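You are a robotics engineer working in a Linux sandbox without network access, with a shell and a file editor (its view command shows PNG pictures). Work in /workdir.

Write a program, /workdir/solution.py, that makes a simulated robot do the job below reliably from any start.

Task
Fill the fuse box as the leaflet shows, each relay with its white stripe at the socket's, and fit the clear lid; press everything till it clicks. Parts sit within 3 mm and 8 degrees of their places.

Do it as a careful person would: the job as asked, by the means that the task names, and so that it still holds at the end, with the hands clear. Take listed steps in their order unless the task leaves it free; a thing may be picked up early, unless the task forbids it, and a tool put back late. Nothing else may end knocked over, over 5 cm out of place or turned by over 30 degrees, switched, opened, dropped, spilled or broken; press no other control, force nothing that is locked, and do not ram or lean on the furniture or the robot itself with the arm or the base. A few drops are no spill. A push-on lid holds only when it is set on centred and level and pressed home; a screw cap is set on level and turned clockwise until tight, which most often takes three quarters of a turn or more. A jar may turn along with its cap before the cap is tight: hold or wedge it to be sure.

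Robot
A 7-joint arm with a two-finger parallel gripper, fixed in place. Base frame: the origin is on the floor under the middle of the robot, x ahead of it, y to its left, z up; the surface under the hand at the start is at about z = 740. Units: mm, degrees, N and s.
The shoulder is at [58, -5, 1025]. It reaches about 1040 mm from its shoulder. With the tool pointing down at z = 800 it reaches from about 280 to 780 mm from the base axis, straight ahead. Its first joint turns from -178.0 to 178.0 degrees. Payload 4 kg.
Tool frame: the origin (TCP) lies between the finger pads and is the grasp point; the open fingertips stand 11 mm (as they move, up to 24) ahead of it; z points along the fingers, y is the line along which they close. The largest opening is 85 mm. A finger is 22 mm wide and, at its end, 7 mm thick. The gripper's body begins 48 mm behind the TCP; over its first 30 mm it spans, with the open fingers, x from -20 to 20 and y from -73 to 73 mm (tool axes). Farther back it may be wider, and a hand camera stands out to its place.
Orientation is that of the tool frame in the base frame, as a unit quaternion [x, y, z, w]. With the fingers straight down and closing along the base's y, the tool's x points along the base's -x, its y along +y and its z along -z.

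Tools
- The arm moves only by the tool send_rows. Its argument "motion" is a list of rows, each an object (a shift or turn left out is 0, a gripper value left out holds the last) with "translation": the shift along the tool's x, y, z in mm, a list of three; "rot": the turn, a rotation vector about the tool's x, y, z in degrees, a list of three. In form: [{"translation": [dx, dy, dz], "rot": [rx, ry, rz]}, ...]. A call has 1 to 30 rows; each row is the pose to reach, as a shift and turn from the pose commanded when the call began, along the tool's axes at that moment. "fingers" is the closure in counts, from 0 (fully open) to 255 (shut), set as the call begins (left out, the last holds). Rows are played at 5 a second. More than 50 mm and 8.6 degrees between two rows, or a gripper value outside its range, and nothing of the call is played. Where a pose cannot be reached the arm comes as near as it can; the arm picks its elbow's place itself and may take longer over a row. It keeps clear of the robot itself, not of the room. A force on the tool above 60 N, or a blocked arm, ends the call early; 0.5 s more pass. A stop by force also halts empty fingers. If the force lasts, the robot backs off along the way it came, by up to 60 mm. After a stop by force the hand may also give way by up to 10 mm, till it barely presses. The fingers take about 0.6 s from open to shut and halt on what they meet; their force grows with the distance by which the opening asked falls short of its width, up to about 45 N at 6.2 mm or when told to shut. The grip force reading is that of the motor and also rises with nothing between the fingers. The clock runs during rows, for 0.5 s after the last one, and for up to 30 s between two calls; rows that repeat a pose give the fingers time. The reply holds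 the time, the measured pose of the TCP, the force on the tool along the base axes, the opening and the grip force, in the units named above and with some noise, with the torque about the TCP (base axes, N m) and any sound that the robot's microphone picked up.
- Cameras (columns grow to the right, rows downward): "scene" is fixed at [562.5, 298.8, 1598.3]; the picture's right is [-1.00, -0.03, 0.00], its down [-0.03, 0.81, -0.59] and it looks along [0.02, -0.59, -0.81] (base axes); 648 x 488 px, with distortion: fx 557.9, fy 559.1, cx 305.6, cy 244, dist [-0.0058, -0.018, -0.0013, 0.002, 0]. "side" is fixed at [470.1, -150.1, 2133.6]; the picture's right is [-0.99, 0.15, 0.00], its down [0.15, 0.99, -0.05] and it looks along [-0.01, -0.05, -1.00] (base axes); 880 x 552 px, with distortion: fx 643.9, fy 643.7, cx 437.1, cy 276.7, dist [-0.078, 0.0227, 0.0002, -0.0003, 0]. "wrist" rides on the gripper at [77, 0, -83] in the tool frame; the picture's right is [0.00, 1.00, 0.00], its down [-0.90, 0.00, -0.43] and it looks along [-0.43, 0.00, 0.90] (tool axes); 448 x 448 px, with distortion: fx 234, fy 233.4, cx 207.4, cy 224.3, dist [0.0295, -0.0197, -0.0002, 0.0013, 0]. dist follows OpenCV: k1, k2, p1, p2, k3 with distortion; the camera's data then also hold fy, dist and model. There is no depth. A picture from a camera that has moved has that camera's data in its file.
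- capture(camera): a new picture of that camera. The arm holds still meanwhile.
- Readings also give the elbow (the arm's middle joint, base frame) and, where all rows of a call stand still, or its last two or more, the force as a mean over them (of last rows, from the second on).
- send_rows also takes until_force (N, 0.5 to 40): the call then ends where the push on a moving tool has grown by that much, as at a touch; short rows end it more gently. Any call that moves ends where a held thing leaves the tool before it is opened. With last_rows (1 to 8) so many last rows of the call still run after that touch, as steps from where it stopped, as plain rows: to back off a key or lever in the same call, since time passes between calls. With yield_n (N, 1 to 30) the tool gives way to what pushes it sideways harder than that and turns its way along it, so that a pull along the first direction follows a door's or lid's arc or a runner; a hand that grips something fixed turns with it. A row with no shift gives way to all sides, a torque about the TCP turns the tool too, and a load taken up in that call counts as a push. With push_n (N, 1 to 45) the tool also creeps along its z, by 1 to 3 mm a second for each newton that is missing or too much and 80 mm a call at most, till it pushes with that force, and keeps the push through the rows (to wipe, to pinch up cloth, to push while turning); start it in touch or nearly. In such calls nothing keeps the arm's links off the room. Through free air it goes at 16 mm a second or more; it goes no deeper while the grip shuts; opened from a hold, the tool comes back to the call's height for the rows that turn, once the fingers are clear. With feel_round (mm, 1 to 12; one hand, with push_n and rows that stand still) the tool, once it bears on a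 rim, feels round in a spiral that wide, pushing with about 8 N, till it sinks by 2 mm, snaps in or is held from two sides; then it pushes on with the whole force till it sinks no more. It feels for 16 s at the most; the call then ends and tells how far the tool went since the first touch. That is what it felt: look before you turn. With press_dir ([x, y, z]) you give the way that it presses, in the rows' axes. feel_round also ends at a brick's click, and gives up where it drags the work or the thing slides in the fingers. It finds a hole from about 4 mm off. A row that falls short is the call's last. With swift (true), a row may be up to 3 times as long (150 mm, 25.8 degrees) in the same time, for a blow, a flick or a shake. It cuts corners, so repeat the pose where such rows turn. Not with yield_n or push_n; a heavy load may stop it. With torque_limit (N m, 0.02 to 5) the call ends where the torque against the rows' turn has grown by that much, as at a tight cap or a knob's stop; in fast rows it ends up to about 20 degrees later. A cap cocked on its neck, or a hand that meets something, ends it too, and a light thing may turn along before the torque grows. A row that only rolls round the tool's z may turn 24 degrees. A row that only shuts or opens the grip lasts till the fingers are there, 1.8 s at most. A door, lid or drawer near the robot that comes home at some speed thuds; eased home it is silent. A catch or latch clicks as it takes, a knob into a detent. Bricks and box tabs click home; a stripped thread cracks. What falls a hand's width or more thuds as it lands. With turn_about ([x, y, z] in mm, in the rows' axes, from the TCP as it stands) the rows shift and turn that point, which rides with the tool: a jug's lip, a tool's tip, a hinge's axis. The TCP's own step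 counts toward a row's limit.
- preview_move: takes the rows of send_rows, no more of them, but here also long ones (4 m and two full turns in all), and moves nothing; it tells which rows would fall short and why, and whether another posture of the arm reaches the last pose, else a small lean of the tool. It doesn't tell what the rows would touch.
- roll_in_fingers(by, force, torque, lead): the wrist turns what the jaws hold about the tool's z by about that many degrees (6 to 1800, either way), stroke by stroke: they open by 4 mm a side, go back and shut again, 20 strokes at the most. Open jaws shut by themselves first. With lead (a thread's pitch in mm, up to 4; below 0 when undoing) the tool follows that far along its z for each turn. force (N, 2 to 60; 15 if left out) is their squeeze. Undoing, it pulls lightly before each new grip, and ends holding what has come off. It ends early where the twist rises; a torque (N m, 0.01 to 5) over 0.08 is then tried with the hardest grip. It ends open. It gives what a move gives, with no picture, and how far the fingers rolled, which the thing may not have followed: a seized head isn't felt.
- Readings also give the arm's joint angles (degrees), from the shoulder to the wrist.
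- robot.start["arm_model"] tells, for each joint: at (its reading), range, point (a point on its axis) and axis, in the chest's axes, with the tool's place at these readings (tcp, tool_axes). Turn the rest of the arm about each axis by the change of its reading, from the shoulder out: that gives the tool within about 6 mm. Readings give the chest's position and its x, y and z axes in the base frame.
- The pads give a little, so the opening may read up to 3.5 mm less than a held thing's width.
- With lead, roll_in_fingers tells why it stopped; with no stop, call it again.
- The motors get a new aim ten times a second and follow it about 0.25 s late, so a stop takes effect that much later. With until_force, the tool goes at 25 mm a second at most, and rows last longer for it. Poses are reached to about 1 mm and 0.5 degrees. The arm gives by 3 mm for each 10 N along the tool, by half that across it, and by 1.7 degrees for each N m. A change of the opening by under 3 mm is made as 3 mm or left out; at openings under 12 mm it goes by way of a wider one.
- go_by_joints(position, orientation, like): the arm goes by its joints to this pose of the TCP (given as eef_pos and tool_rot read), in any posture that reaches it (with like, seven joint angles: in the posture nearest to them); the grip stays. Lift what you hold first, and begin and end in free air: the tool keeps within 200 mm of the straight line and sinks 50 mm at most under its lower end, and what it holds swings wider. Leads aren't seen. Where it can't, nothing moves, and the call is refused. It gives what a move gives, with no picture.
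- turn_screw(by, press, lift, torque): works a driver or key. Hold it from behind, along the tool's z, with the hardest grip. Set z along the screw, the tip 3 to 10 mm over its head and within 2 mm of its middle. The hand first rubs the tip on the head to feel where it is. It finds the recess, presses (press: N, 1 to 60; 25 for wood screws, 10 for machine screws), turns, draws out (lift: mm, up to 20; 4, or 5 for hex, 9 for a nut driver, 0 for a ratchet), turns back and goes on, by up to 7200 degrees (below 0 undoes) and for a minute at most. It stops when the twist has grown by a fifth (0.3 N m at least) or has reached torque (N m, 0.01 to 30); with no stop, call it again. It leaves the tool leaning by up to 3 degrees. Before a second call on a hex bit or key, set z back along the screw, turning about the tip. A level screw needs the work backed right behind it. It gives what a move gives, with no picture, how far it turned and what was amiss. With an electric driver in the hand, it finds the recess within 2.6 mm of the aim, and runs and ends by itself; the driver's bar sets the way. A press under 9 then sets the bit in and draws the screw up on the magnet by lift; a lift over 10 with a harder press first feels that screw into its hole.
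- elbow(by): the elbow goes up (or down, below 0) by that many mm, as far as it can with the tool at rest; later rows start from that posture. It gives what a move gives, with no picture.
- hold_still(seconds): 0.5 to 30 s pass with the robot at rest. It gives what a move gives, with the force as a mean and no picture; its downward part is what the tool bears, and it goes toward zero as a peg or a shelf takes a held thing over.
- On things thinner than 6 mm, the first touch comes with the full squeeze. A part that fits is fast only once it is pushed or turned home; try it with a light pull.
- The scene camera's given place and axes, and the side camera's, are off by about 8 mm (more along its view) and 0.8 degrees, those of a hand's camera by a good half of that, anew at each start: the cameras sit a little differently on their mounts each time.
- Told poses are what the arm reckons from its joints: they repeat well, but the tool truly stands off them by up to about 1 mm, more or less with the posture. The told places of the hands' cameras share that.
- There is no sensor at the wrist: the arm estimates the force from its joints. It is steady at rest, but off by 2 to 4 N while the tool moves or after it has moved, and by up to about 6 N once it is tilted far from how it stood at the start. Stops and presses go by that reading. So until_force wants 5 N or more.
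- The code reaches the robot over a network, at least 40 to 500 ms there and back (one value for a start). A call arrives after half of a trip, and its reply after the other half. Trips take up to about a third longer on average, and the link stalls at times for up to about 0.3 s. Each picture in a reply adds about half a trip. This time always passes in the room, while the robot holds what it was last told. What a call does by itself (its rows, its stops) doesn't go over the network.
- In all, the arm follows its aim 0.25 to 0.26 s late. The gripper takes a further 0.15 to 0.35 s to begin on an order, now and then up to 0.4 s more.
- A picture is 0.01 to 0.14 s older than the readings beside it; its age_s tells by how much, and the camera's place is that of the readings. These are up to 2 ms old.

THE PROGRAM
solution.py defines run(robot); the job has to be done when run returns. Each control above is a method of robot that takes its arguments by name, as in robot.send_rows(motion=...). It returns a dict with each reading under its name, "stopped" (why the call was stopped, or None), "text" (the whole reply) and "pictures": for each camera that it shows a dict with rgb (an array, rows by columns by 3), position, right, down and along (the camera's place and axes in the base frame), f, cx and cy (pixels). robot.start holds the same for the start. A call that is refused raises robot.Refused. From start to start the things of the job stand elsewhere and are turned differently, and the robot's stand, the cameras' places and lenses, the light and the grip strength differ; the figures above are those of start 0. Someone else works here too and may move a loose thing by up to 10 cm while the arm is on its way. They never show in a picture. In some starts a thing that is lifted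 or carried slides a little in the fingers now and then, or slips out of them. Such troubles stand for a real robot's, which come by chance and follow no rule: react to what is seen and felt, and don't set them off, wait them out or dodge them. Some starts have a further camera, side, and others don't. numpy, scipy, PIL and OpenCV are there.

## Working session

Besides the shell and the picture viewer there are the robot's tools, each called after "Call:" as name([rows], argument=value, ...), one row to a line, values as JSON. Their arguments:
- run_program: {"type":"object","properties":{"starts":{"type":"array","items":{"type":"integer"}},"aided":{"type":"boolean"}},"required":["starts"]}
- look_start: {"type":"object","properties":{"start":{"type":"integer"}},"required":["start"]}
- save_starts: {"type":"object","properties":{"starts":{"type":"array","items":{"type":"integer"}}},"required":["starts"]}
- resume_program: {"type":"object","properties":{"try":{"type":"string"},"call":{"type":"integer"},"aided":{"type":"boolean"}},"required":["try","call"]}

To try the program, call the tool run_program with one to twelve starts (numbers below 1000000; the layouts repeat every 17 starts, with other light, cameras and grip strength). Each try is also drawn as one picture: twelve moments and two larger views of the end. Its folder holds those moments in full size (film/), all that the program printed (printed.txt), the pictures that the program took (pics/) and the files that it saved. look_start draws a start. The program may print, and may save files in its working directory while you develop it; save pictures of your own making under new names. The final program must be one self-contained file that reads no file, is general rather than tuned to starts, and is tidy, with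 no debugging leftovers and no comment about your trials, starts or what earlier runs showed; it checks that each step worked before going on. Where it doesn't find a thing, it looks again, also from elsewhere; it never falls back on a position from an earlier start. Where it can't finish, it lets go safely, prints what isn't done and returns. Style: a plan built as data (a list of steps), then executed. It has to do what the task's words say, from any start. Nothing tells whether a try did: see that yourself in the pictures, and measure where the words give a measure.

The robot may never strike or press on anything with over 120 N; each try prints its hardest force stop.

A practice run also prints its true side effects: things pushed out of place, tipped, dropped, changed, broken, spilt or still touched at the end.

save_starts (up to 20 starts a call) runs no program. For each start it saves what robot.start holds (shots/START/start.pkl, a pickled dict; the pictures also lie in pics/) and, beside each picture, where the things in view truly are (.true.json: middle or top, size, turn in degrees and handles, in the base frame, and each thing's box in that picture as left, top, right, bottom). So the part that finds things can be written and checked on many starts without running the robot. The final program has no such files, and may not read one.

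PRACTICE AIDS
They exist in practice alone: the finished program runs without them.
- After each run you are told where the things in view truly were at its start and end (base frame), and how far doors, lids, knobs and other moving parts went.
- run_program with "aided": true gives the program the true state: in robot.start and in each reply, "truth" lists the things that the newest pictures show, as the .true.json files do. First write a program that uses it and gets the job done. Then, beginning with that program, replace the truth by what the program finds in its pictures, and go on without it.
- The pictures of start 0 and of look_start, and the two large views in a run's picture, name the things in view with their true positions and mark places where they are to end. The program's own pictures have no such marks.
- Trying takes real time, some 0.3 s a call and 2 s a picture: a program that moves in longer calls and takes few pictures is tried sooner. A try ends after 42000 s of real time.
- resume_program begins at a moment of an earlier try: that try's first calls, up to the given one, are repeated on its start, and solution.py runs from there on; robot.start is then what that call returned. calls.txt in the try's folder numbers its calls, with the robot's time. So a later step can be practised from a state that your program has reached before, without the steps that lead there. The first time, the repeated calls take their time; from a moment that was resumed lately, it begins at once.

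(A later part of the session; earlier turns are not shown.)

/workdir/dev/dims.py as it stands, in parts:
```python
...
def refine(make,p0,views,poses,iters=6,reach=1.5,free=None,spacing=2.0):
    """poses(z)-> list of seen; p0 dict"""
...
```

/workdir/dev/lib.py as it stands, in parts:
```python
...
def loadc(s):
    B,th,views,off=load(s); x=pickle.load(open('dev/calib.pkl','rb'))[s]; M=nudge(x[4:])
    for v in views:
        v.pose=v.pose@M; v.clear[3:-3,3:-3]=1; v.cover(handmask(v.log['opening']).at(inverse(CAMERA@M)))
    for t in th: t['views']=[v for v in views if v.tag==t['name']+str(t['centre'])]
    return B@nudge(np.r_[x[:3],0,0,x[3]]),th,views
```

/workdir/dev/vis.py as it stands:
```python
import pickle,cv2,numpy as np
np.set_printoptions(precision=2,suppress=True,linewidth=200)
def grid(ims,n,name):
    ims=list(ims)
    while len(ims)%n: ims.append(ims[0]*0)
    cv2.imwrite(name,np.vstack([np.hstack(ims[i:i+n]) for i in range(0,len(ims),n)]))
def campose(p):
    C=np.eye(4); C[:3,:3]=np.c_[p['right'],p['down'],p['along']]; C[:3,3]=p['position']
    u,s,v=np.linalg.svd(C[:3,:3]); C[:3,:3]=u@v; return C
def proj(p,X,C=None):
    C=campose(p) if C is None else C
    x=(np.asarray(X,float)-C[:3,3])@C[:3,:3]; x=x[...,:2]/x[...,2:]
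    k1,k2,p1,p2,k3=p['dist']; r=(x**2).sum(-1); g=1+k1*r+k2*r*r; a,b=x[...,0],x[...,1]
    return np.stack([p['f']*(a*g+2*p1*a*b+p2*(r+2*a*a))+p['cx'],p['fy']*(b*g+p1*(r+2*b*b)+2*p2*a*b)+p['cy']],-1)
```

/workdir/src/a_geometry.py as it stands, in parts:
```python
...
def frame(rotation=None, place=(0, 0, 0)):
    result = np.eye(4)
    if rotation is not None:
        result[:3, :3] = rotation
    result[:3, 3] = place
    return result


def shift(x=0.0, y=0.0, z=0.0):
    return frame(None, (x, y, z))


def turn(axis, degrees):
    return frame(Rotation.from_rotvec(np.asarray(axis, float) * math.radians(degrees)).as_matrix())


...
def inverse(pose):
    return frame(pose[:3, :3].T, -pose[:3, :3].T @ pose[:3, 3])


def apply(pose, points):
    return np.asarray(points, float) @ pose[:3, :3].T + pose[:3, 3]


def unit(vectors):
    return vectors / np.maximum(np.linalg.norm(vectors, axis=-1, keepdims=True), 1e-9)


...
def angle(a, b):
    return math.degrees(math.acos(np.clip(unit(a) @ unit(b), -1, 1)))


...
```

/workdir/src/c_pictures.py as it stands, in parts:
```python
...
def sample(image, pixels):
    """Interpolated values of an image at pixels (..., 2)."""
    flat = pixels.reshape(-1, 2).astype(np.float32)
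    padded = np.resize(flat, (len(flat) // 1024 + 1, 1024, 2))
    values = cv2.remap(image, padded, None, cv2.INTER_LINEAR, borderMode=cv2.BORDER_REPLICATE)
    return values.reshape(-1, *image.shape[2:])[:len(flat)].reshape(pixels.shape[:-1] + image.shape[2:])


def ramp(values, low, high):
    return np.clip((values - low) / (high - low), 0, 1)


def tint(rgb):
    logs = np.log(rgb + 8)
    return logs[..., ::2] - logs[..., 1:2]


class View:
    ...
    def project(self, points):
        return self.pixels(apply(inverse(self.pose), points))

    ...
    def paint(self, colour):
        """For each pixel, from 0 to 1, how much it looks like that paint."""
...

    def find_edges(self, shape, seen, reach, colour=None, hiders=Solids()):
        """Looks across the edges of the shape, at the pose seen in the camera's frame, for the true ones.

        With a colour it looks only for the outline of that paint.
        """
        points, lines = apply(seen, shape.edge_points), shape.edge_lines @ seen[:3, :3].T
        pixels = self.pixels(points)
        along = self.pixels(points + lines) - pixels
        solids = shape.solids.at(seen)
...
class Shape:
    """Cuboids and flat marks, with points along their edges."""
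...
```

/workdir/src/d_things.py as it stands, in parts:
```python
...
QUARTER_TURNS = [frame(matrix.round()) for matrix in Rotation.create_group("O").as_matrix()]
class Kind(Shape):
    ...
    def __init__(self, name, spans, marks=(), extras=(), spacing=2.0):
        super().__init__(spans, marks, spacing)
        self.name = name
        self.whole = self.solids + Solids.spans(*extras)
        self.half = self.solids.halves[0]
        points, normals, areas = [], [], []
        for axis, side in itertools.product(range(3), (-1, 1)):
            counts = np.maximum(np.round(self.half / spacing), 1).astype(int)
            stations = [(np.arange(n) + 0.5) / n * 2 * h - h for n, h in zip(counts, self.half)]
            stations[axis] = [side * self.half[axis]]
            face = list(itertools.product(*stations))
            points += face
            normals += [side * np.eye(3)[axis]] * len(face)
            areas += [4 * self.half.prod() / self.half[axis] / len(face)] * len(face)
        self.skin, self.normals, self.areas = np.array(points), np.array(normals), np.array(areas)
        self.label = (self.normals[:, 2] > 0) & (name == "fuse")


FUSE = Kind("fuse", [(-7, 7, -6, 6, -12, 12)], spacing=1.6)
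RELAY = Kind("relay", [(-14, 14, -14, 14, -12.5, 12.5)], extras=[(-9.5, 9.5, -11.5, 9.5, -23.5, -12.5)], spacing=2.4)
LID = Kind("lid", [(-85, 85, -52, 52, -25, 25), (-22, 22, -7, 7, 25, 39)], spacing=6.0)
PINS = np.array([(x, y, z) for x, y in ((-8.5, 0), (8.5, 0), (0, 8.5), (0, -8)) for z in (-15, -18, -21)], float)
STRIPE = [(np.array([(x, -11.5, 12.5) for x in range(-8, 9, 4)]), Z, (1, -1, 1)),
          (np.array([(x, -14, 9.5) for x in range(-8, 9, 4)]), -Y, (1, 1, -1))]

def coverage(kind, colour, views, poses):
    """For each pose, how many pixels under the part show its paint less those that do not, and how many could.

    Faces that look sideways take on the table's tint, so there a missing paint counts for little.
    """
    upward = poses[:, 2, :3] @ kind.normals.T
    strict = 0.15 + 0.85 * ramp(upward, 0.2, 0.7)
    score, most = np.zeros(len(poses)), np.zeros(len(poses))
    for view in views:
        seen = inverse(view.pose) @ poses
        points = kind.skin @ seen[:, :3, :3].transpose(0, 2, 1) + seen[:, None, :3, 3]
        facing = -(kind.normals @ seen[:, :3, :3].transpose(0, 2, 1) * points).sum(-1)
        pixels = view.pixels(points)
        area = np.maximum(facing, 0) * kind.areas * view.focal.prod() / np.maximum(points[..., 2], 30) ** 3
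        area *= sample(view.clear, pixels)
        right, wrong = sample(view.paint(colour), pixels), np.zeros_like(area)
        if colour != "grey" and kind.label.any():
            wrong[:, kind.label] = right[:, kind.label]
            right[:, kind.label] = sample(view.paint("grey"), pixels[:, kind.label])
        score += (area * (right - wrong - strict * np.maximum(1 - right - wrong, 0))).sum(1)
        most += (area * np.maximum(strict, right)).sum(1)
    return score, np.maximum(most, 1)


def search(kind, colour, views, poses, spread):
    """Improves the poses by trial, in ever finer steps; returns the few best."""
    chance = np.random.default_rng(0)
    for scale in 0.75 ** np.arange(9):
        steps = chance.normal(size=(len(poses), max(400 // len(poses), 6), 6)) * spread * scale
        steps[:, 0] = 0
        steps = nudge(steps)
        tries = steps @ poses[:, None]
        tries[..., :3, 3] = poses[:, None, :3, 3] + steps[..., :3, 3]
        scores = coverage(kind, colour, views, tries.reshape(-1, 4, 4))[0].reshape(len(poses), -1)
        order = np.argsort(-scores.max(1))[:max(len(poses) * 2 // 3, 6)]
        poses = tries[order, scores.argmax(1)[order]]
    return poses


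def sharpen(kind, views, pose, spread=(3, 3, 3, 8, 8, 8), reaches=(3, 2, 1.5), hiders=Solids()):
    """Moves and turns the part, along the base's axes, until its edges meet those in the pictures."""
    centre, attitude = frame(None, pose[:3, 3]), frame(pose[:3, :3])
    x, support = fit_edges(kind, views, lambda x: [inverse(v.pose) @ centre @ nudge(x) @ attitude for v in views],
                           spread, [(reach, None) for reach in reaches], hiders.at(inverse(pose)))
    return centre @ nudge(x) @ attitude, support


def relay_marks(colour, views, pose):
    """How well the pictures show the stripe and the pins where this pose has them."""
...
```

View /workdir/v/a.png

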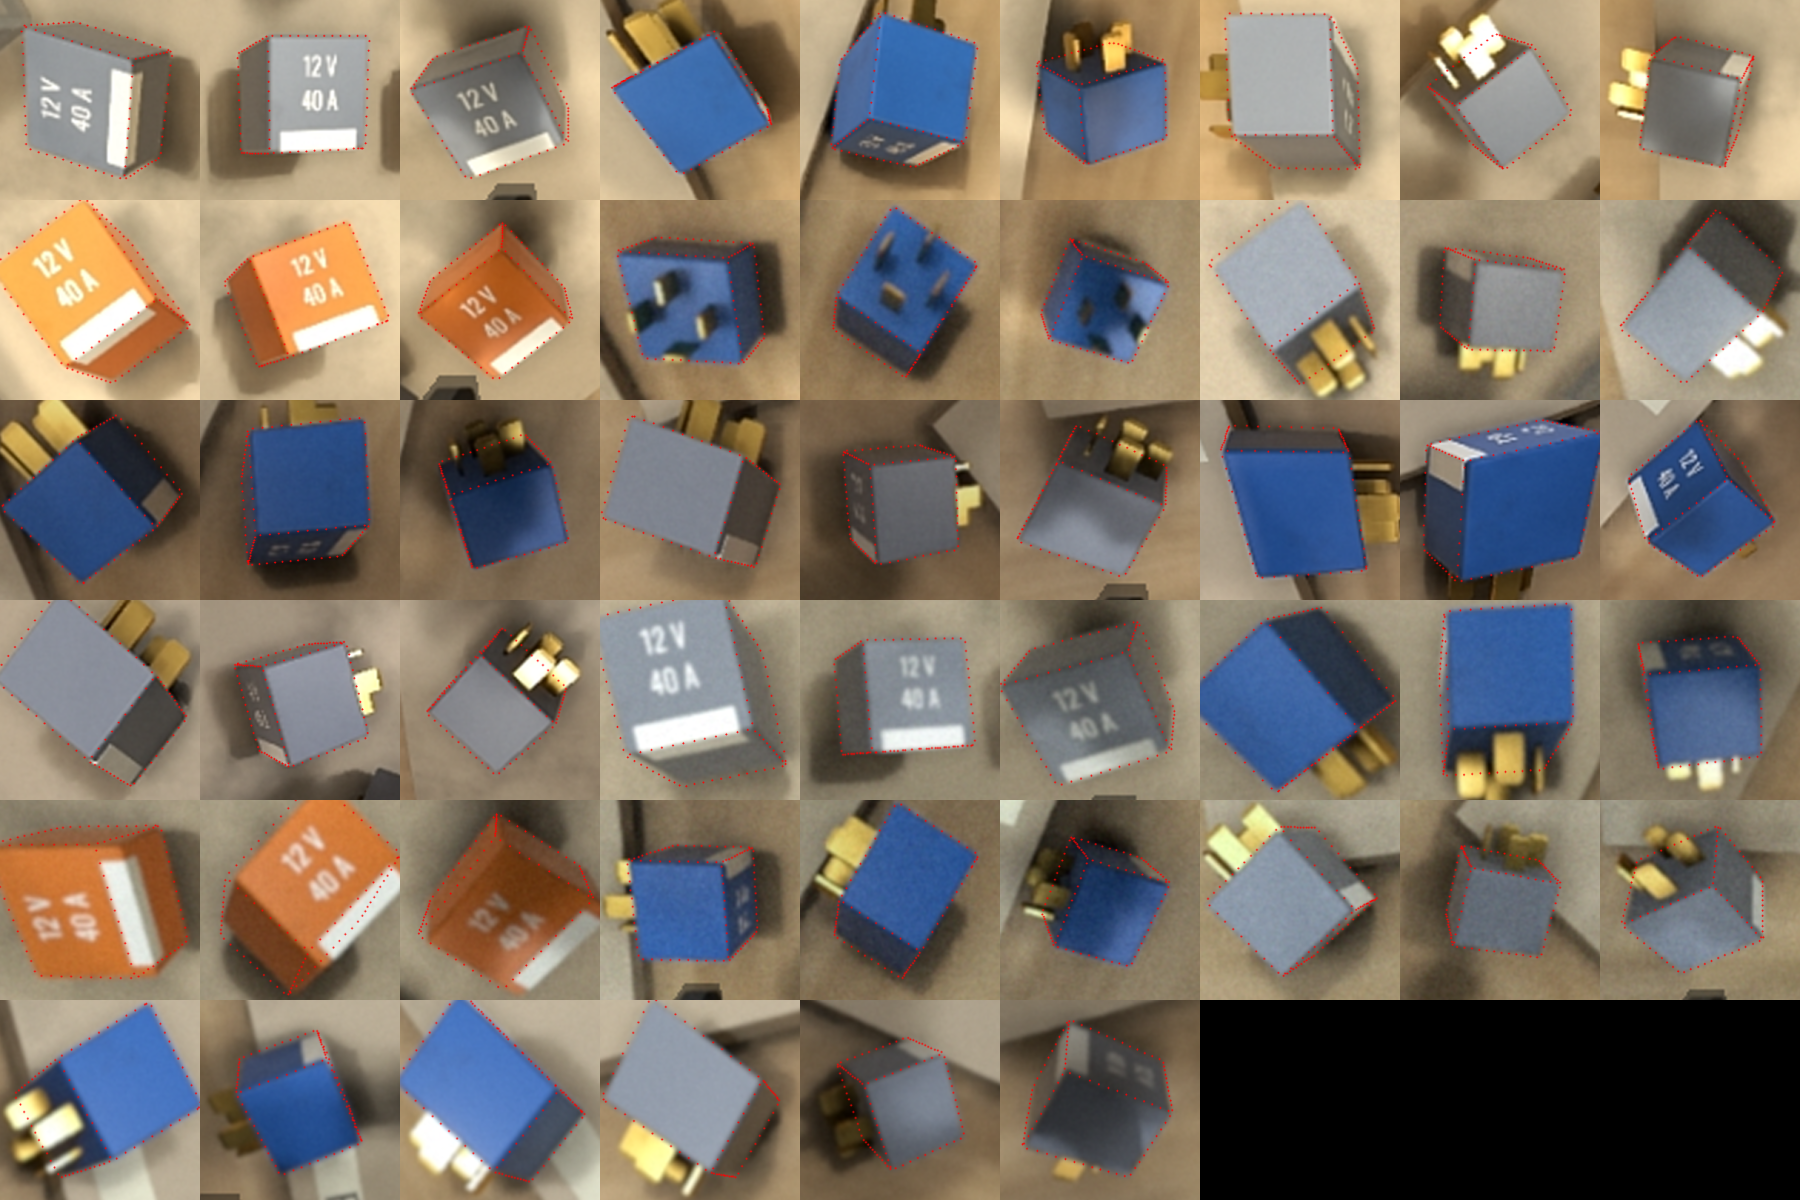

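```bash
cd /workdir; python - <<'E'
s=open('src/d_things.py').read()
a=s.index('def coverage'); b=s.index('def search')
s=s[:a]+'''def coverage(kind, colour, views, poses):
    """For each pose, how many pixels under the part show its paint less those that do not, and how many could.

    Faces that look sideways take on the table's tint, so there a missing paint counts for little.
    """
    strict = 0.15 + 0.85 * ramp(poses[:, 2, :3] @ kind.normals.T, 0.2, 0.7)
    score, most = np.zeros(len(poses)), np.zeros(len(poses))
    for view in views:
        seen = inverse(view.pose) @ poses
        points = kind.skin @ seen[:, :3, :3].transpose(0, 2, 1) + seen[:, None, :3, 3]
        facing = -(kind.normals @ seen[:, :3, :3].transpose(0, 2, 1) * points).sum(-1)
        pixels = view.pixels(points)
        area = np.maximum(facing, 0) * kind.areas * view.focal.prod() / np.maximum(points[..., 2], 30) ** 3
        area *= sample(view.clear, pixels)
        painted, printed = sample(view.paint(colour), pixels), sample(view.printed(colour), pixels)
        score += (area * (0.5 * painted + 0.5 * printed - strict * (1 - printed))).sum(1)
        most += (area * np.maximum(strict, printed)).sum(1)
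    return score, np.maximum(most, 1)


'''+s[b:]
s=s.replace('''        self.label = (self.normals[:, 2] > 0) & (name == "fuse")\n''','')
s+='''

def fuse_marks(colour, views, pose):
    """How well the pictures show the label on the end where this pose has it, and none on the other."""
    score = 0.0
    for view, side in itertools.product(views, (-1, 1)):
        pixels = view.project(apply(pose, LABEL * (1, 1, side)))
        facing = unit(apply(inverse(pose), view.eye) - 12 * side * Z)[2] * side
        score += side * max(facing - 0.15, 0) * (sample(view.clear, pixels) * (1 - 2 * sample(view.paint(colour), pixels))).mean()
    return score
'''
s=s.replace('STRIPE = [','LABEL = np.array([(x, y, 12) for x in (-3, 0, 3) for y in (-2.5, 0, 2.5)], float)\nSTRIPE = [')
open('src/d_things.py','w').write(s)
s=open('src/c_pictures.py').read()
s=s.replace('''    def find_edges(''','''    def printed(self, colour):
        """The same for that paint together with the white labels and print on it."""
        if (colour, "printed") not in self.paints:
            either = np.maximum(self.paint(colour), self.paint("grey"))
            self.paints[colour, "printed"] = cv2.morphologyEx(either, cv2.MORPH_CLOSE, np.ones((5, 5), np.uint8))
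        return self.paints[colour, "printed"]

    def find_edges(''')
open('src/c_pictures.py','w').write(s)
E
cat > dev/t.py <<'E'
from dims import *
fits=[]
for s in (5,6,10,11,13,14,15):
    B,th,views=loadc(s); rng=np.random.default_rng(s)
    for t in th:
        if not t['views'] or 'lid' in t['name'] or 'white' in t['name']: continue
        col,k=t['name'].split(); kind={'fuse':FUSE,'relay':RELAY}[k]; vs=t['views']
        t0=time.time(); c=np.array(t['centre'])+rng.normal(size=3)*2.5
        poses=np.array([frame(None,c)@turn(Z,y)@q for q in QUARTER_TURNS for y in range(0,90,30)])
        P=search(kind,col,vs,poses,np.array([3,3,3,10,10,12])); t1=time.time()
        R=[sharpen(kind,vs,p) for p in P]; sc,mo=coverage(kind,col,vs,np.array([r[0] for r in R]))
        tot=sc/mo.max()+np.array([r[1] for r in R]); i=tot.argmax(); p=R[i][0]
        if k=='relay':
            R=[sharpen(kind,vs,p@q) for q in QUARTER_TURNS]; M=np.array([(*relay_marks(col,vs,r[0]),r[1]) for r in R]); o=np.argsort(-M.sum(1)); p=R[o[0]][0]
            print(s,t['name'],(apply(p,(0,0,-5.5))-t['centre']).round(1),'%.0f/%d'%(angle(p[:3,2],Z),t['tilt']),M[o[0]],M[o[1]],M[o[2]])
        else:
            m=fuse_marks(col,vs,p)
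            if m<0: p=p@turn(X,180)
            if t['tilt']!=90 or abs(m)<.4: print(s,t['name'],(p[:3,3]-t['centre']).round(1),'%.0f/%d'%(angle(p[:3,2],Z),t['tilt']),'m %.2f cov %.2f sup %.2f'%(abs(m),sc[i]/mo[i],R[i][1]))
        fits.append((k,t['tilt'],vs,p))
    t=[t for t in th if 'lid' in t['name']][0]
    p,su=sharpen(LID,t['views'],frame(None,t['centre'])@shift(z=-7)@turn(Z,t['yaw'])); fits.append(('lid',0,t['views'],p)); print('lid',p[:3,3]-t['centre'],su,len(t['views']))
def go(k,make,p0,sel=lambda f:True):
    F=[f for f in fits if f[0]==k and sel(f)]; p=p0
    for it in range(3):
        sh=Shape(*make(**p),1.53 if k!='lid' else 4.1); V=[];S=[]
        for f in F:
            q=sharpen(sh,f[2],f[3],reaches=(2,1.5))[0]; V+=f[2]; S+=[inverse(v.pose)@q for v in f[2]]
        p,z=refine(make,p,V,lambda z:S,2,free=[],spacing=1.53 if k!='lid' else 4.1)
go('relay',lambda x,y,z,sx,sy,sz:([(-x,x,-y,y,-z,z)],[(-sx,sx,-y,sy,z,z),(-sx,sx,-y,-y,sz,z)]),dict(x=14,y=14,z=12.5,sx=10.5,sy=-9,sz=6.5))
go('fuse',lambda x,y,z:([(-x,x,-y,y,-z,z)],[]),dict(x=7,y=6,z=12),lambda f:f[1]==90)
go('fuse',lambda a,b:([(-7,7,-6,6,-12,12)],[(-a,a,-b,b,12,12)]),dict(a=5.8,b=4.8),lambda f:f[1]<80)
go('lid',lambda x,y,z,a,b,c:([(-x,x,-y,y,-25,z),(-a,a,-b,b,z,c)],[]),dict(x=85,y=52,z=25,a=22,b=7,c=39))
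E
python dev/t.py
```

```text
5 grey relay [-0.4 -0.2  1.1] 1/0 [2.56 0.   0.52] [0.37 0.   0.52] [ 1.18 -0.77  0.38]
5 blue relay [-0.  -0.2 -0.1] 89/90 [0.2  3.38 0.6 ] [0.16 3.39 0.6 ] [0.03 3.38 0.6 ]
5 grey relay [ 0.1 -1.3  0.7] 90/90 [0.29 0.77 0.47] [0.26 0.77 0.47] [-0.04  0.77  0.47]
5 orange relay [ 0.1 -0.7  1.1] 1/0 [2.65 0.   0.58] [ 2.65 -1.01  0.38] [0.51 0.   0.58]
5 yellow fuse [ 0.1 -0.5  0.7] 89/90 m 0.29 cov 0.97 sup 0.67
5 red fuse [-0.3 -0.1  0.5] 91/90 m 0.26 cov 0.98 sup 0.67
5 green fuse [ 0.2 -0.5  1. ] 91/90 m 0.21 cov 0.98 sup 0.59
5 pink fuse [ 0.  -0.9  0. ] 89/90 m 0.24 cov 0.96 sup 0.67
5 green fuse [-0.1 -0.   0.4] 91/90 m 0.23 cov 0.98 sup 0.61
5 blue fuse [-0.4 -0.5  0.4] 91/90 m 0.14 cov 0.96 sup 0.70
5 pink fuse [-0.1  0.3  0.7] 90/90 m 0.24 cov 0.97 sup 0.67
lid [ 0.49 -0.8  -7.39] 0.5090323075401499 3
6 grey relay [-0.5  0.  -0.1] 0/0 [2.5  0.   0.44] [0.58 0.   0.44] [ 1.48 -0.83  0.29]
6 blue relay [ -1.3  -0.1 -11.8] 3/180 [0.33 0.   0.46] [0.13 0.   0.46] [-0.13  0.    0.46]
6 grey relay [-0.5 -0.4 -0.3] 89/90 [0.2  2.16 0.37] [0.   2.15 0.37] [-0.1   2.13  0.37]
6 orange relay [-0.9 -0.4 -0.4] 0/0 [2.62 0.   0.5 ] [ 2.2  -0.84  0.33] [0.16 0.   0.5 ]
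6 yellow fuse [-0.8 -0.1 -0.4] 89/90 m 0.24 cov 0.90 sup 0.58
6 red fuse [-0.9 -0.4 -0.4] 89/90 m 0.30 cov 0.98 sup 0.58
6 green fuse [-0.8 -0.6 -0.3] 89/90 m 0.31 cov 0.97 sup 0.46
6 pink fuse [ 0.  -0.1 -0.2] 90/90 m 0.09 cov 0.97 sup 0.53
6 green fuse [-0.2  0.1 -0.3] 91/90 m 0.18 cov 0.97 sup 0.56
6 blue fuse [-0.4  0.4 -0.3] 88/90 m 0.21 cov 0.96 sup 0.58
6 pink fuse [-0.7  0.2 -0.8] 90/90 m 0.04 cov 0.97 sup 0.54
lid [-0.54 -0.88 -9.24] 0.3950032081892177 3
10 grey relay [-1.   0.1 -0.2] 0/0 [2.54 0.   0.44] [0.43 0.   0.44] [ 1.2  -0.8   0.32]
10 blue relay [-0.9  0.  -0.2] 90/90 [0.47 3.35 0.52] [0.45 3.35 0.52] [-0.01  3.35  0.52]
10 grey relay [-0.4 -0.5 -0.4] 91/90 [0.55 2.85 0.47] [0.41 2.8  0.47] [-0.05  2.86  0.47]
10 orange relay [-0.4 -0.3  0. ] 1/0 [2.6  0.   0.51] [ 2.61 -1.15  0.31] [0.1  0.   0.51]
10 yellow fuse [-0.  -0.3 -0.2] 89/90 m 0.24 cov 0.99 sup 0.63
10 red fuse [ 0.1 -0.8 -2.5] 2/0 m 2.21 cov 0.77 sup 0.42
10 green fuse [-0.4 -0.3 -0.1] 91/90 m 0.23 cov 0.97 sup 0.52
10 pink fuse [-0.5 -0.5 -0.4] 68/67 m 0.51 cov 0.91 sup 0.62
10 green fuse [ 0.  -0.3 -0.2] 91/90 m 0.21 cov 0.97 sup 0.61
10 blue fuse [ 0.3  0.6 -0.3] 67/64 m 0.59 cov 0.94 sup 0.53
10 pink fuse [-0.5  0.  -0. ] 90/90 m 0.31 cov 0.99 sup 0.57
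lid [-0.39 -0.58 -8.91] 0.45459428621829273 3
11 grey relay [-0.   0.1  0. ] 1/0 [2.57 0.   0.48] [ 1.63 -0.73  0.38] [0.32 0.   0.48]
11 blue relay [-0.1 -0.  -0.6] 65/65 [0.81 2.06 0.57] [0.23 2.08 0.57] [-0.57  2.04  0.57]
11 grey relay [ 0.2 -0.1 -0.2] 91/90 [0.45 1.61 0.53] [0.03 1.61 0.53] [-0.15  1.73  0.53]
11 orange relay [-0.3  0.6  0. ] 1/0 [2.58 0.   0.61] [0.19 0.   0.61] [ 1.15 -0.89  0.36]
11 yellow fuse [ 0.6  0.2 -0.2] 89/90 m 0.23 cov 0.98 sup 0.61
11 red fuse [ 0.4 -0.1 -0.4] 90/90 m 0.32 cov 0.98 sup 0.64
11 green fuse [ 0.8 -0.2 -0.4] 91/90 m 0.30 cov 0.98 sup 0.58
11 pink fuse [ 0.2 -0.3 -0.2] 89/90 m 0.25 cov 0.98 sup 0.60
11 green fuse [ 0.6 -0.3 -0. ] 90/90 m 0.26 cov 0.98 sup 0.57
11 blue fuse [ 0.8  0.5 -0.4] 91/90 m 0.27 cov 0.96 sup 0.62
11 pink fuse [ 0.9 -0.2 -0.1] 91/90 m 0.04 cov 0.97 sup 0.60
lid [ 0.45  0.29 -8.77] 0.5800028433484355 3
13 grey relay [-0.6  1.  -0. ] 1/0 [2.58 0.   0.4 ] [ 1.97 -0.73  0.18] [0.29 0.   0.4 ]
13 blue relay [-0.2  1.2 -0.6] 91/90 [0.17 2.97 0.48] [0.02 2.95 0.48] [-0.09  2.9   0.48]
13 orange relay [-0.9  0.9 -0.3] 2/0 [2.64 0.   0.43] [ 2.27 -0.89  0.22] [0.87 0.   0.43]
13 yellow fuse [ 0.2  0.3 -0.5] 90/90 m 0.26 cov 0.98 sup 0.53
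13 red fuse [ 0.   0.6 -0.5] 87/90 m 0.23 cov 0.97 sup 0.41
13 green fuse [-0.2  0.3 -0.4] 91/90 m 0.26 cov 0.97 sup 0.41
13 pink fuse [ 0.4  0.5 -0.4] 89/90 m 0.09 cov 0.98 sup 0.53
13 green fuse [-0.2 -0.1 -2.5] 3/0 m 2.19 cov 0.70 sup 0.41
13 blue fuse [ 0.4 -0.2  0.3] 89/90 m 0.23 cov 0.97 sup 0.46
13 pink fuse [ 0.5  0.5 -0.2] 88/90 m 0.28 cov 0.98 sup 0.55
lid [-0.31  0.44 -7.84] 0.3326616527351025 3
14 grey relay [ 0.1  0.3 -1.7] 1/0 [2.54 0.   0.39] [ 2.27 -0.8   0.32] [0.07 0.   0.39]
14 blue relay [ 0.6  0.7 -2.6] 89/90 [0.5  2.85 0.43] [0.33 2.85 0.43] [0.06 2.85 0.43]
14 grey relay [ 1.3 -0.4 -2.1] 106/106 [0.41 3.09 0.36] [0.   3.13 0.36] [-0.01  3.09  0.36]
14 orange relay [ 0.5  0.4 -1.5] 1/0 [2.54 0.   0.45] [ 2.48 -0.99  0.35] [0.95 0.   0.45]
14 yellow fuse [ 1.1  0.3 -2.1] 91/90 m 0.21 cov 0.98 sup 0.54
14 red fuse [ 0.9  0.2 -1.6] 91/90 m 0.22 cov 0.97 sup 0.51
14 green fuse [ 0.9  0.3 -2. ] 91/90 m 0.21 cov 0.98 sup 0.41
14 pink fuse [ 1.4 -0.  -2.4] 91/90 m 0.26 cov 0.98 sup 0.60
14 green fuse [ 0.9  0.  -4. ] 1/0 m 2.24 cov 0.69 sup 0.39
14 blue fuse [ 1.  -0.2 -2.5] 91/90 m 0.18 cov 0.95 sup 0.54
14 pink fuse [ 0.8 -0.  -2. ] 90/90 m 0.23 cov 0.97 sup 0.56
lid [ 0.84  0.33 -9.95] 0.4074086896959324 3
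15 grey relay [ 0.1 -0.1  0.1] 0/0 [2.63 0.   0.38] [ 2.34 -0.93  0.29] [0.07 0.   0.38]
15 blue relay [ 0.4  0.2 -0.5] 91/90 [0.22 0.66 0.52] [0.01 0.66 0.52] [0.   0.66 0.52]
15 grey relay [-0.5  0.5  0.1] 82/80 [0.54 2.46 0.33] [0.1  2.39 0.33] [-0.17  2.4   0.32]
15 orange relay [-0.1  0.7 -0.3] 1/0 [2.65 0.   0.43] [ 2.67 -0.92  0.33] [0.4  0.   0.43]
15 yellow fuse [ 0.8 -0.2 -0.5] 74/73 m 0.42 cov 0.97 sup 0.68
15 red fuse [ 0.3  0.3 -0.4] 91/90 m 0.18 cov 0.98 sup 0.49
15 green fuse [ 0.9 -0.2 -0.1] 88/90 m 0.22 cov 0.98 sup 0.42
15 pink fuse [ 0.6  0.5 -0.4] 91/90 m 0.26 cov 0.98 sup 0.60
15 green fuse [ 0.8  0.1 -0.4] 89/90 m 0.21 cov 0.98 sup 0.47
15 blue fuse [ 1.1  0.3 -0.2] 88/90 m 0.20 cov 0.97 sup 0.49
15 pink fuse [ 0.3 -0.3 -0.3] 89/90 m 0.23 cov 0.98 sup 0.50
lid [-0.1  -0.15 -9.09] 0.34434059349236407 3
{'x': 13.82, 'y': 13.97, 'z': 12.45, 'sx': 10.9, 'sy': -8.83, 'sz': 6.39} support 0.539
{'x': 13.73, 'y': 13.94, 'z': 12.41, 'sx': 11.01, 'sy': -8.77, 'sz': 6.32} support 0.555
{'x': 13.71, 'y': 13.91, 'z': 12.39, 'sx': 11.04, 'sy': -8.74, 'sz': 6.28} support 0.559
{'x': 6.89, 'y': 5.93, 'z': 11.87} support 0.585
{'x': 6.85, 'y': 5.86, 'z': 11.82} support 0.603
{'x': 6.84, 'y': 5.82, 'z': 11.81} support 0.607
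{'a': 5.75, 'b': 4.84} support 0.516
{'a': 5.73, 'b': 4.86} support 0.516
{'a': 5.73, 'b': 4.88} support 0.514
{'x': 84.92, 'y': 51.82, 'z': 25.14, 'a': 22.56, 'b': 6.77, 'c': 39.55} support 0.446
{'x': 84.86, 'y': 51.73, 'z': 25.2, 'a': 22.99, 'b': 6.52, 'c': 40.06} support 0.476
{'x': 84.82, 'y': 51.68, 'z': 25.2, 'a': 23.18, 'b': 6.36, 'c': 40.27} support 0.494
```

```bash
cd /workdir; cat > dev/t.py <<'E'
from lib import *
import collections
D=collections.defaultdict(list)
for s in (5,6,10,11,13,14,15):
    B,th,views=loadc(s); rng=np.random.default_rng(s)
    for t in th:
        if not t['views'] or 'fuse' not in t['name'] or 'white' in t['name'] or t['tilt']!=90: continue
        col,k=t['name'].split(); kind=FUSE; vs=t['views']
        poses=np.array([frame(None,t['centre'])@turn(Z,y)@q for q in QUARTER_TURNS for y in range(0,90,30)])
        P=search(kind,col,vs,poses,np.array([3,3,3,10,10,12]))
        R=[sharpen(kind,vs,p) for p in P]; p=max(R,key=lambda r:r[1])[0]
        out=[]
        for side in(-1,1):
            f=[unit(apply(inverse(p),v.eye)-12*side*Z)[2]*side for v in vs]; v=vs[int(np.argmax(f))]
            c=tint(sample(v.rgb,v.project(apply(p,LABEL*(1,1,side)))).mean(0))-v.board_tint
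            out.append(((complex(*c)/complex(*TINTS[col])).real,max(f),c))
        out.sort(key=lambda o:o[0]); D[col].append(f"{s}: {out[0][0]:.2f}({out[0][1]:.2f}) {out[1][0]:.2f}({out[1][1]:.2f})")
for c in D: print(c,' | '.join(D[c]))
E
python dev/t.py
```

```text
yellow 5: -0.01(0.36) 0.68(0.24) | 6: -0.05(0.39) 0.82(0.14) | 10: 0.12(0.12) 1.15(0.39) | 11: -0.02(0.36) 0.73(0.18) | 13: 0.02(0.30) 0.77(0.28) | 14: 0.06(0.23) 0.75(0.30)
red 5: -0.03(0.34) 0.63(0.25) | 6: 0.06(0.25) 0.83(0.35) | 11: 0.01(0.30) 0.82(0.32) | 13: -0.01(0.34) 0.70(0.19) | 14: -0.04(0.35) 0.49(0.27) | 15: -0.01(0.31) 0.50(0.25)
green 5: 0.06(0.31) 0.60(0.25) | 5: 0.03(0.26) 0.56(0.37) | 6: 0.04(0.32) 0.77(0.29) | 6: 0.08(0.33) 0.41(0.24) | 10: 0.04(0.38) 0.51(0.14) | 10: 0.04(0.33) 0.50(0.29) | 11: 0.02(0.24) 0.78(0.35) | 11: 0.05(0.37) 0.58(0.22) | 13: 0.05(0.41) 0.68(0.12) | 14: 0.07(0.27) 0.65(0.29) | 15: 0.10(0.37) 0.59(0.15) | 15: 0.10(0.28) 0.60(0.31)
pink 5: 0.04(0.24) 1.10(0.33) | 5: 0.04(0.35) 1.12(0.26) | 6: 0.31(0.21) 0.99(0.34) | 6: 0.19(0.27) 0.93(0.28) | 10: -0.04(0.31) 1.18(0.31) | 11: -0.00(0.22) 1.15(0.30) | 11: 0.11(0.29) 0.93(0.27) | 13: 0.17(0.28) 1.01(0.34) | 13: 0.17(0.39) 1.20(0.22) | 14: 0.37(0.10) 1.23(0.41) | 14: 0.13(0.39) 1.11(0.12) | 15: 0.42(0.08) 1.25(0.41) | 15: 0.41(0.13) 1.27(0.40)
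blue 5: 0.09(0.24) 0.49(0.36) | 6: 0.18(0.21) 0.73(0.30) | 11: 0.10(0.37) 0.60(0.22) | 13: 0.13(0.38) 0.70(0.17) | 14: 0.22(0.33) 0.49(0.25) | 15: 0.15(0.37) 0.57(0.15)
```

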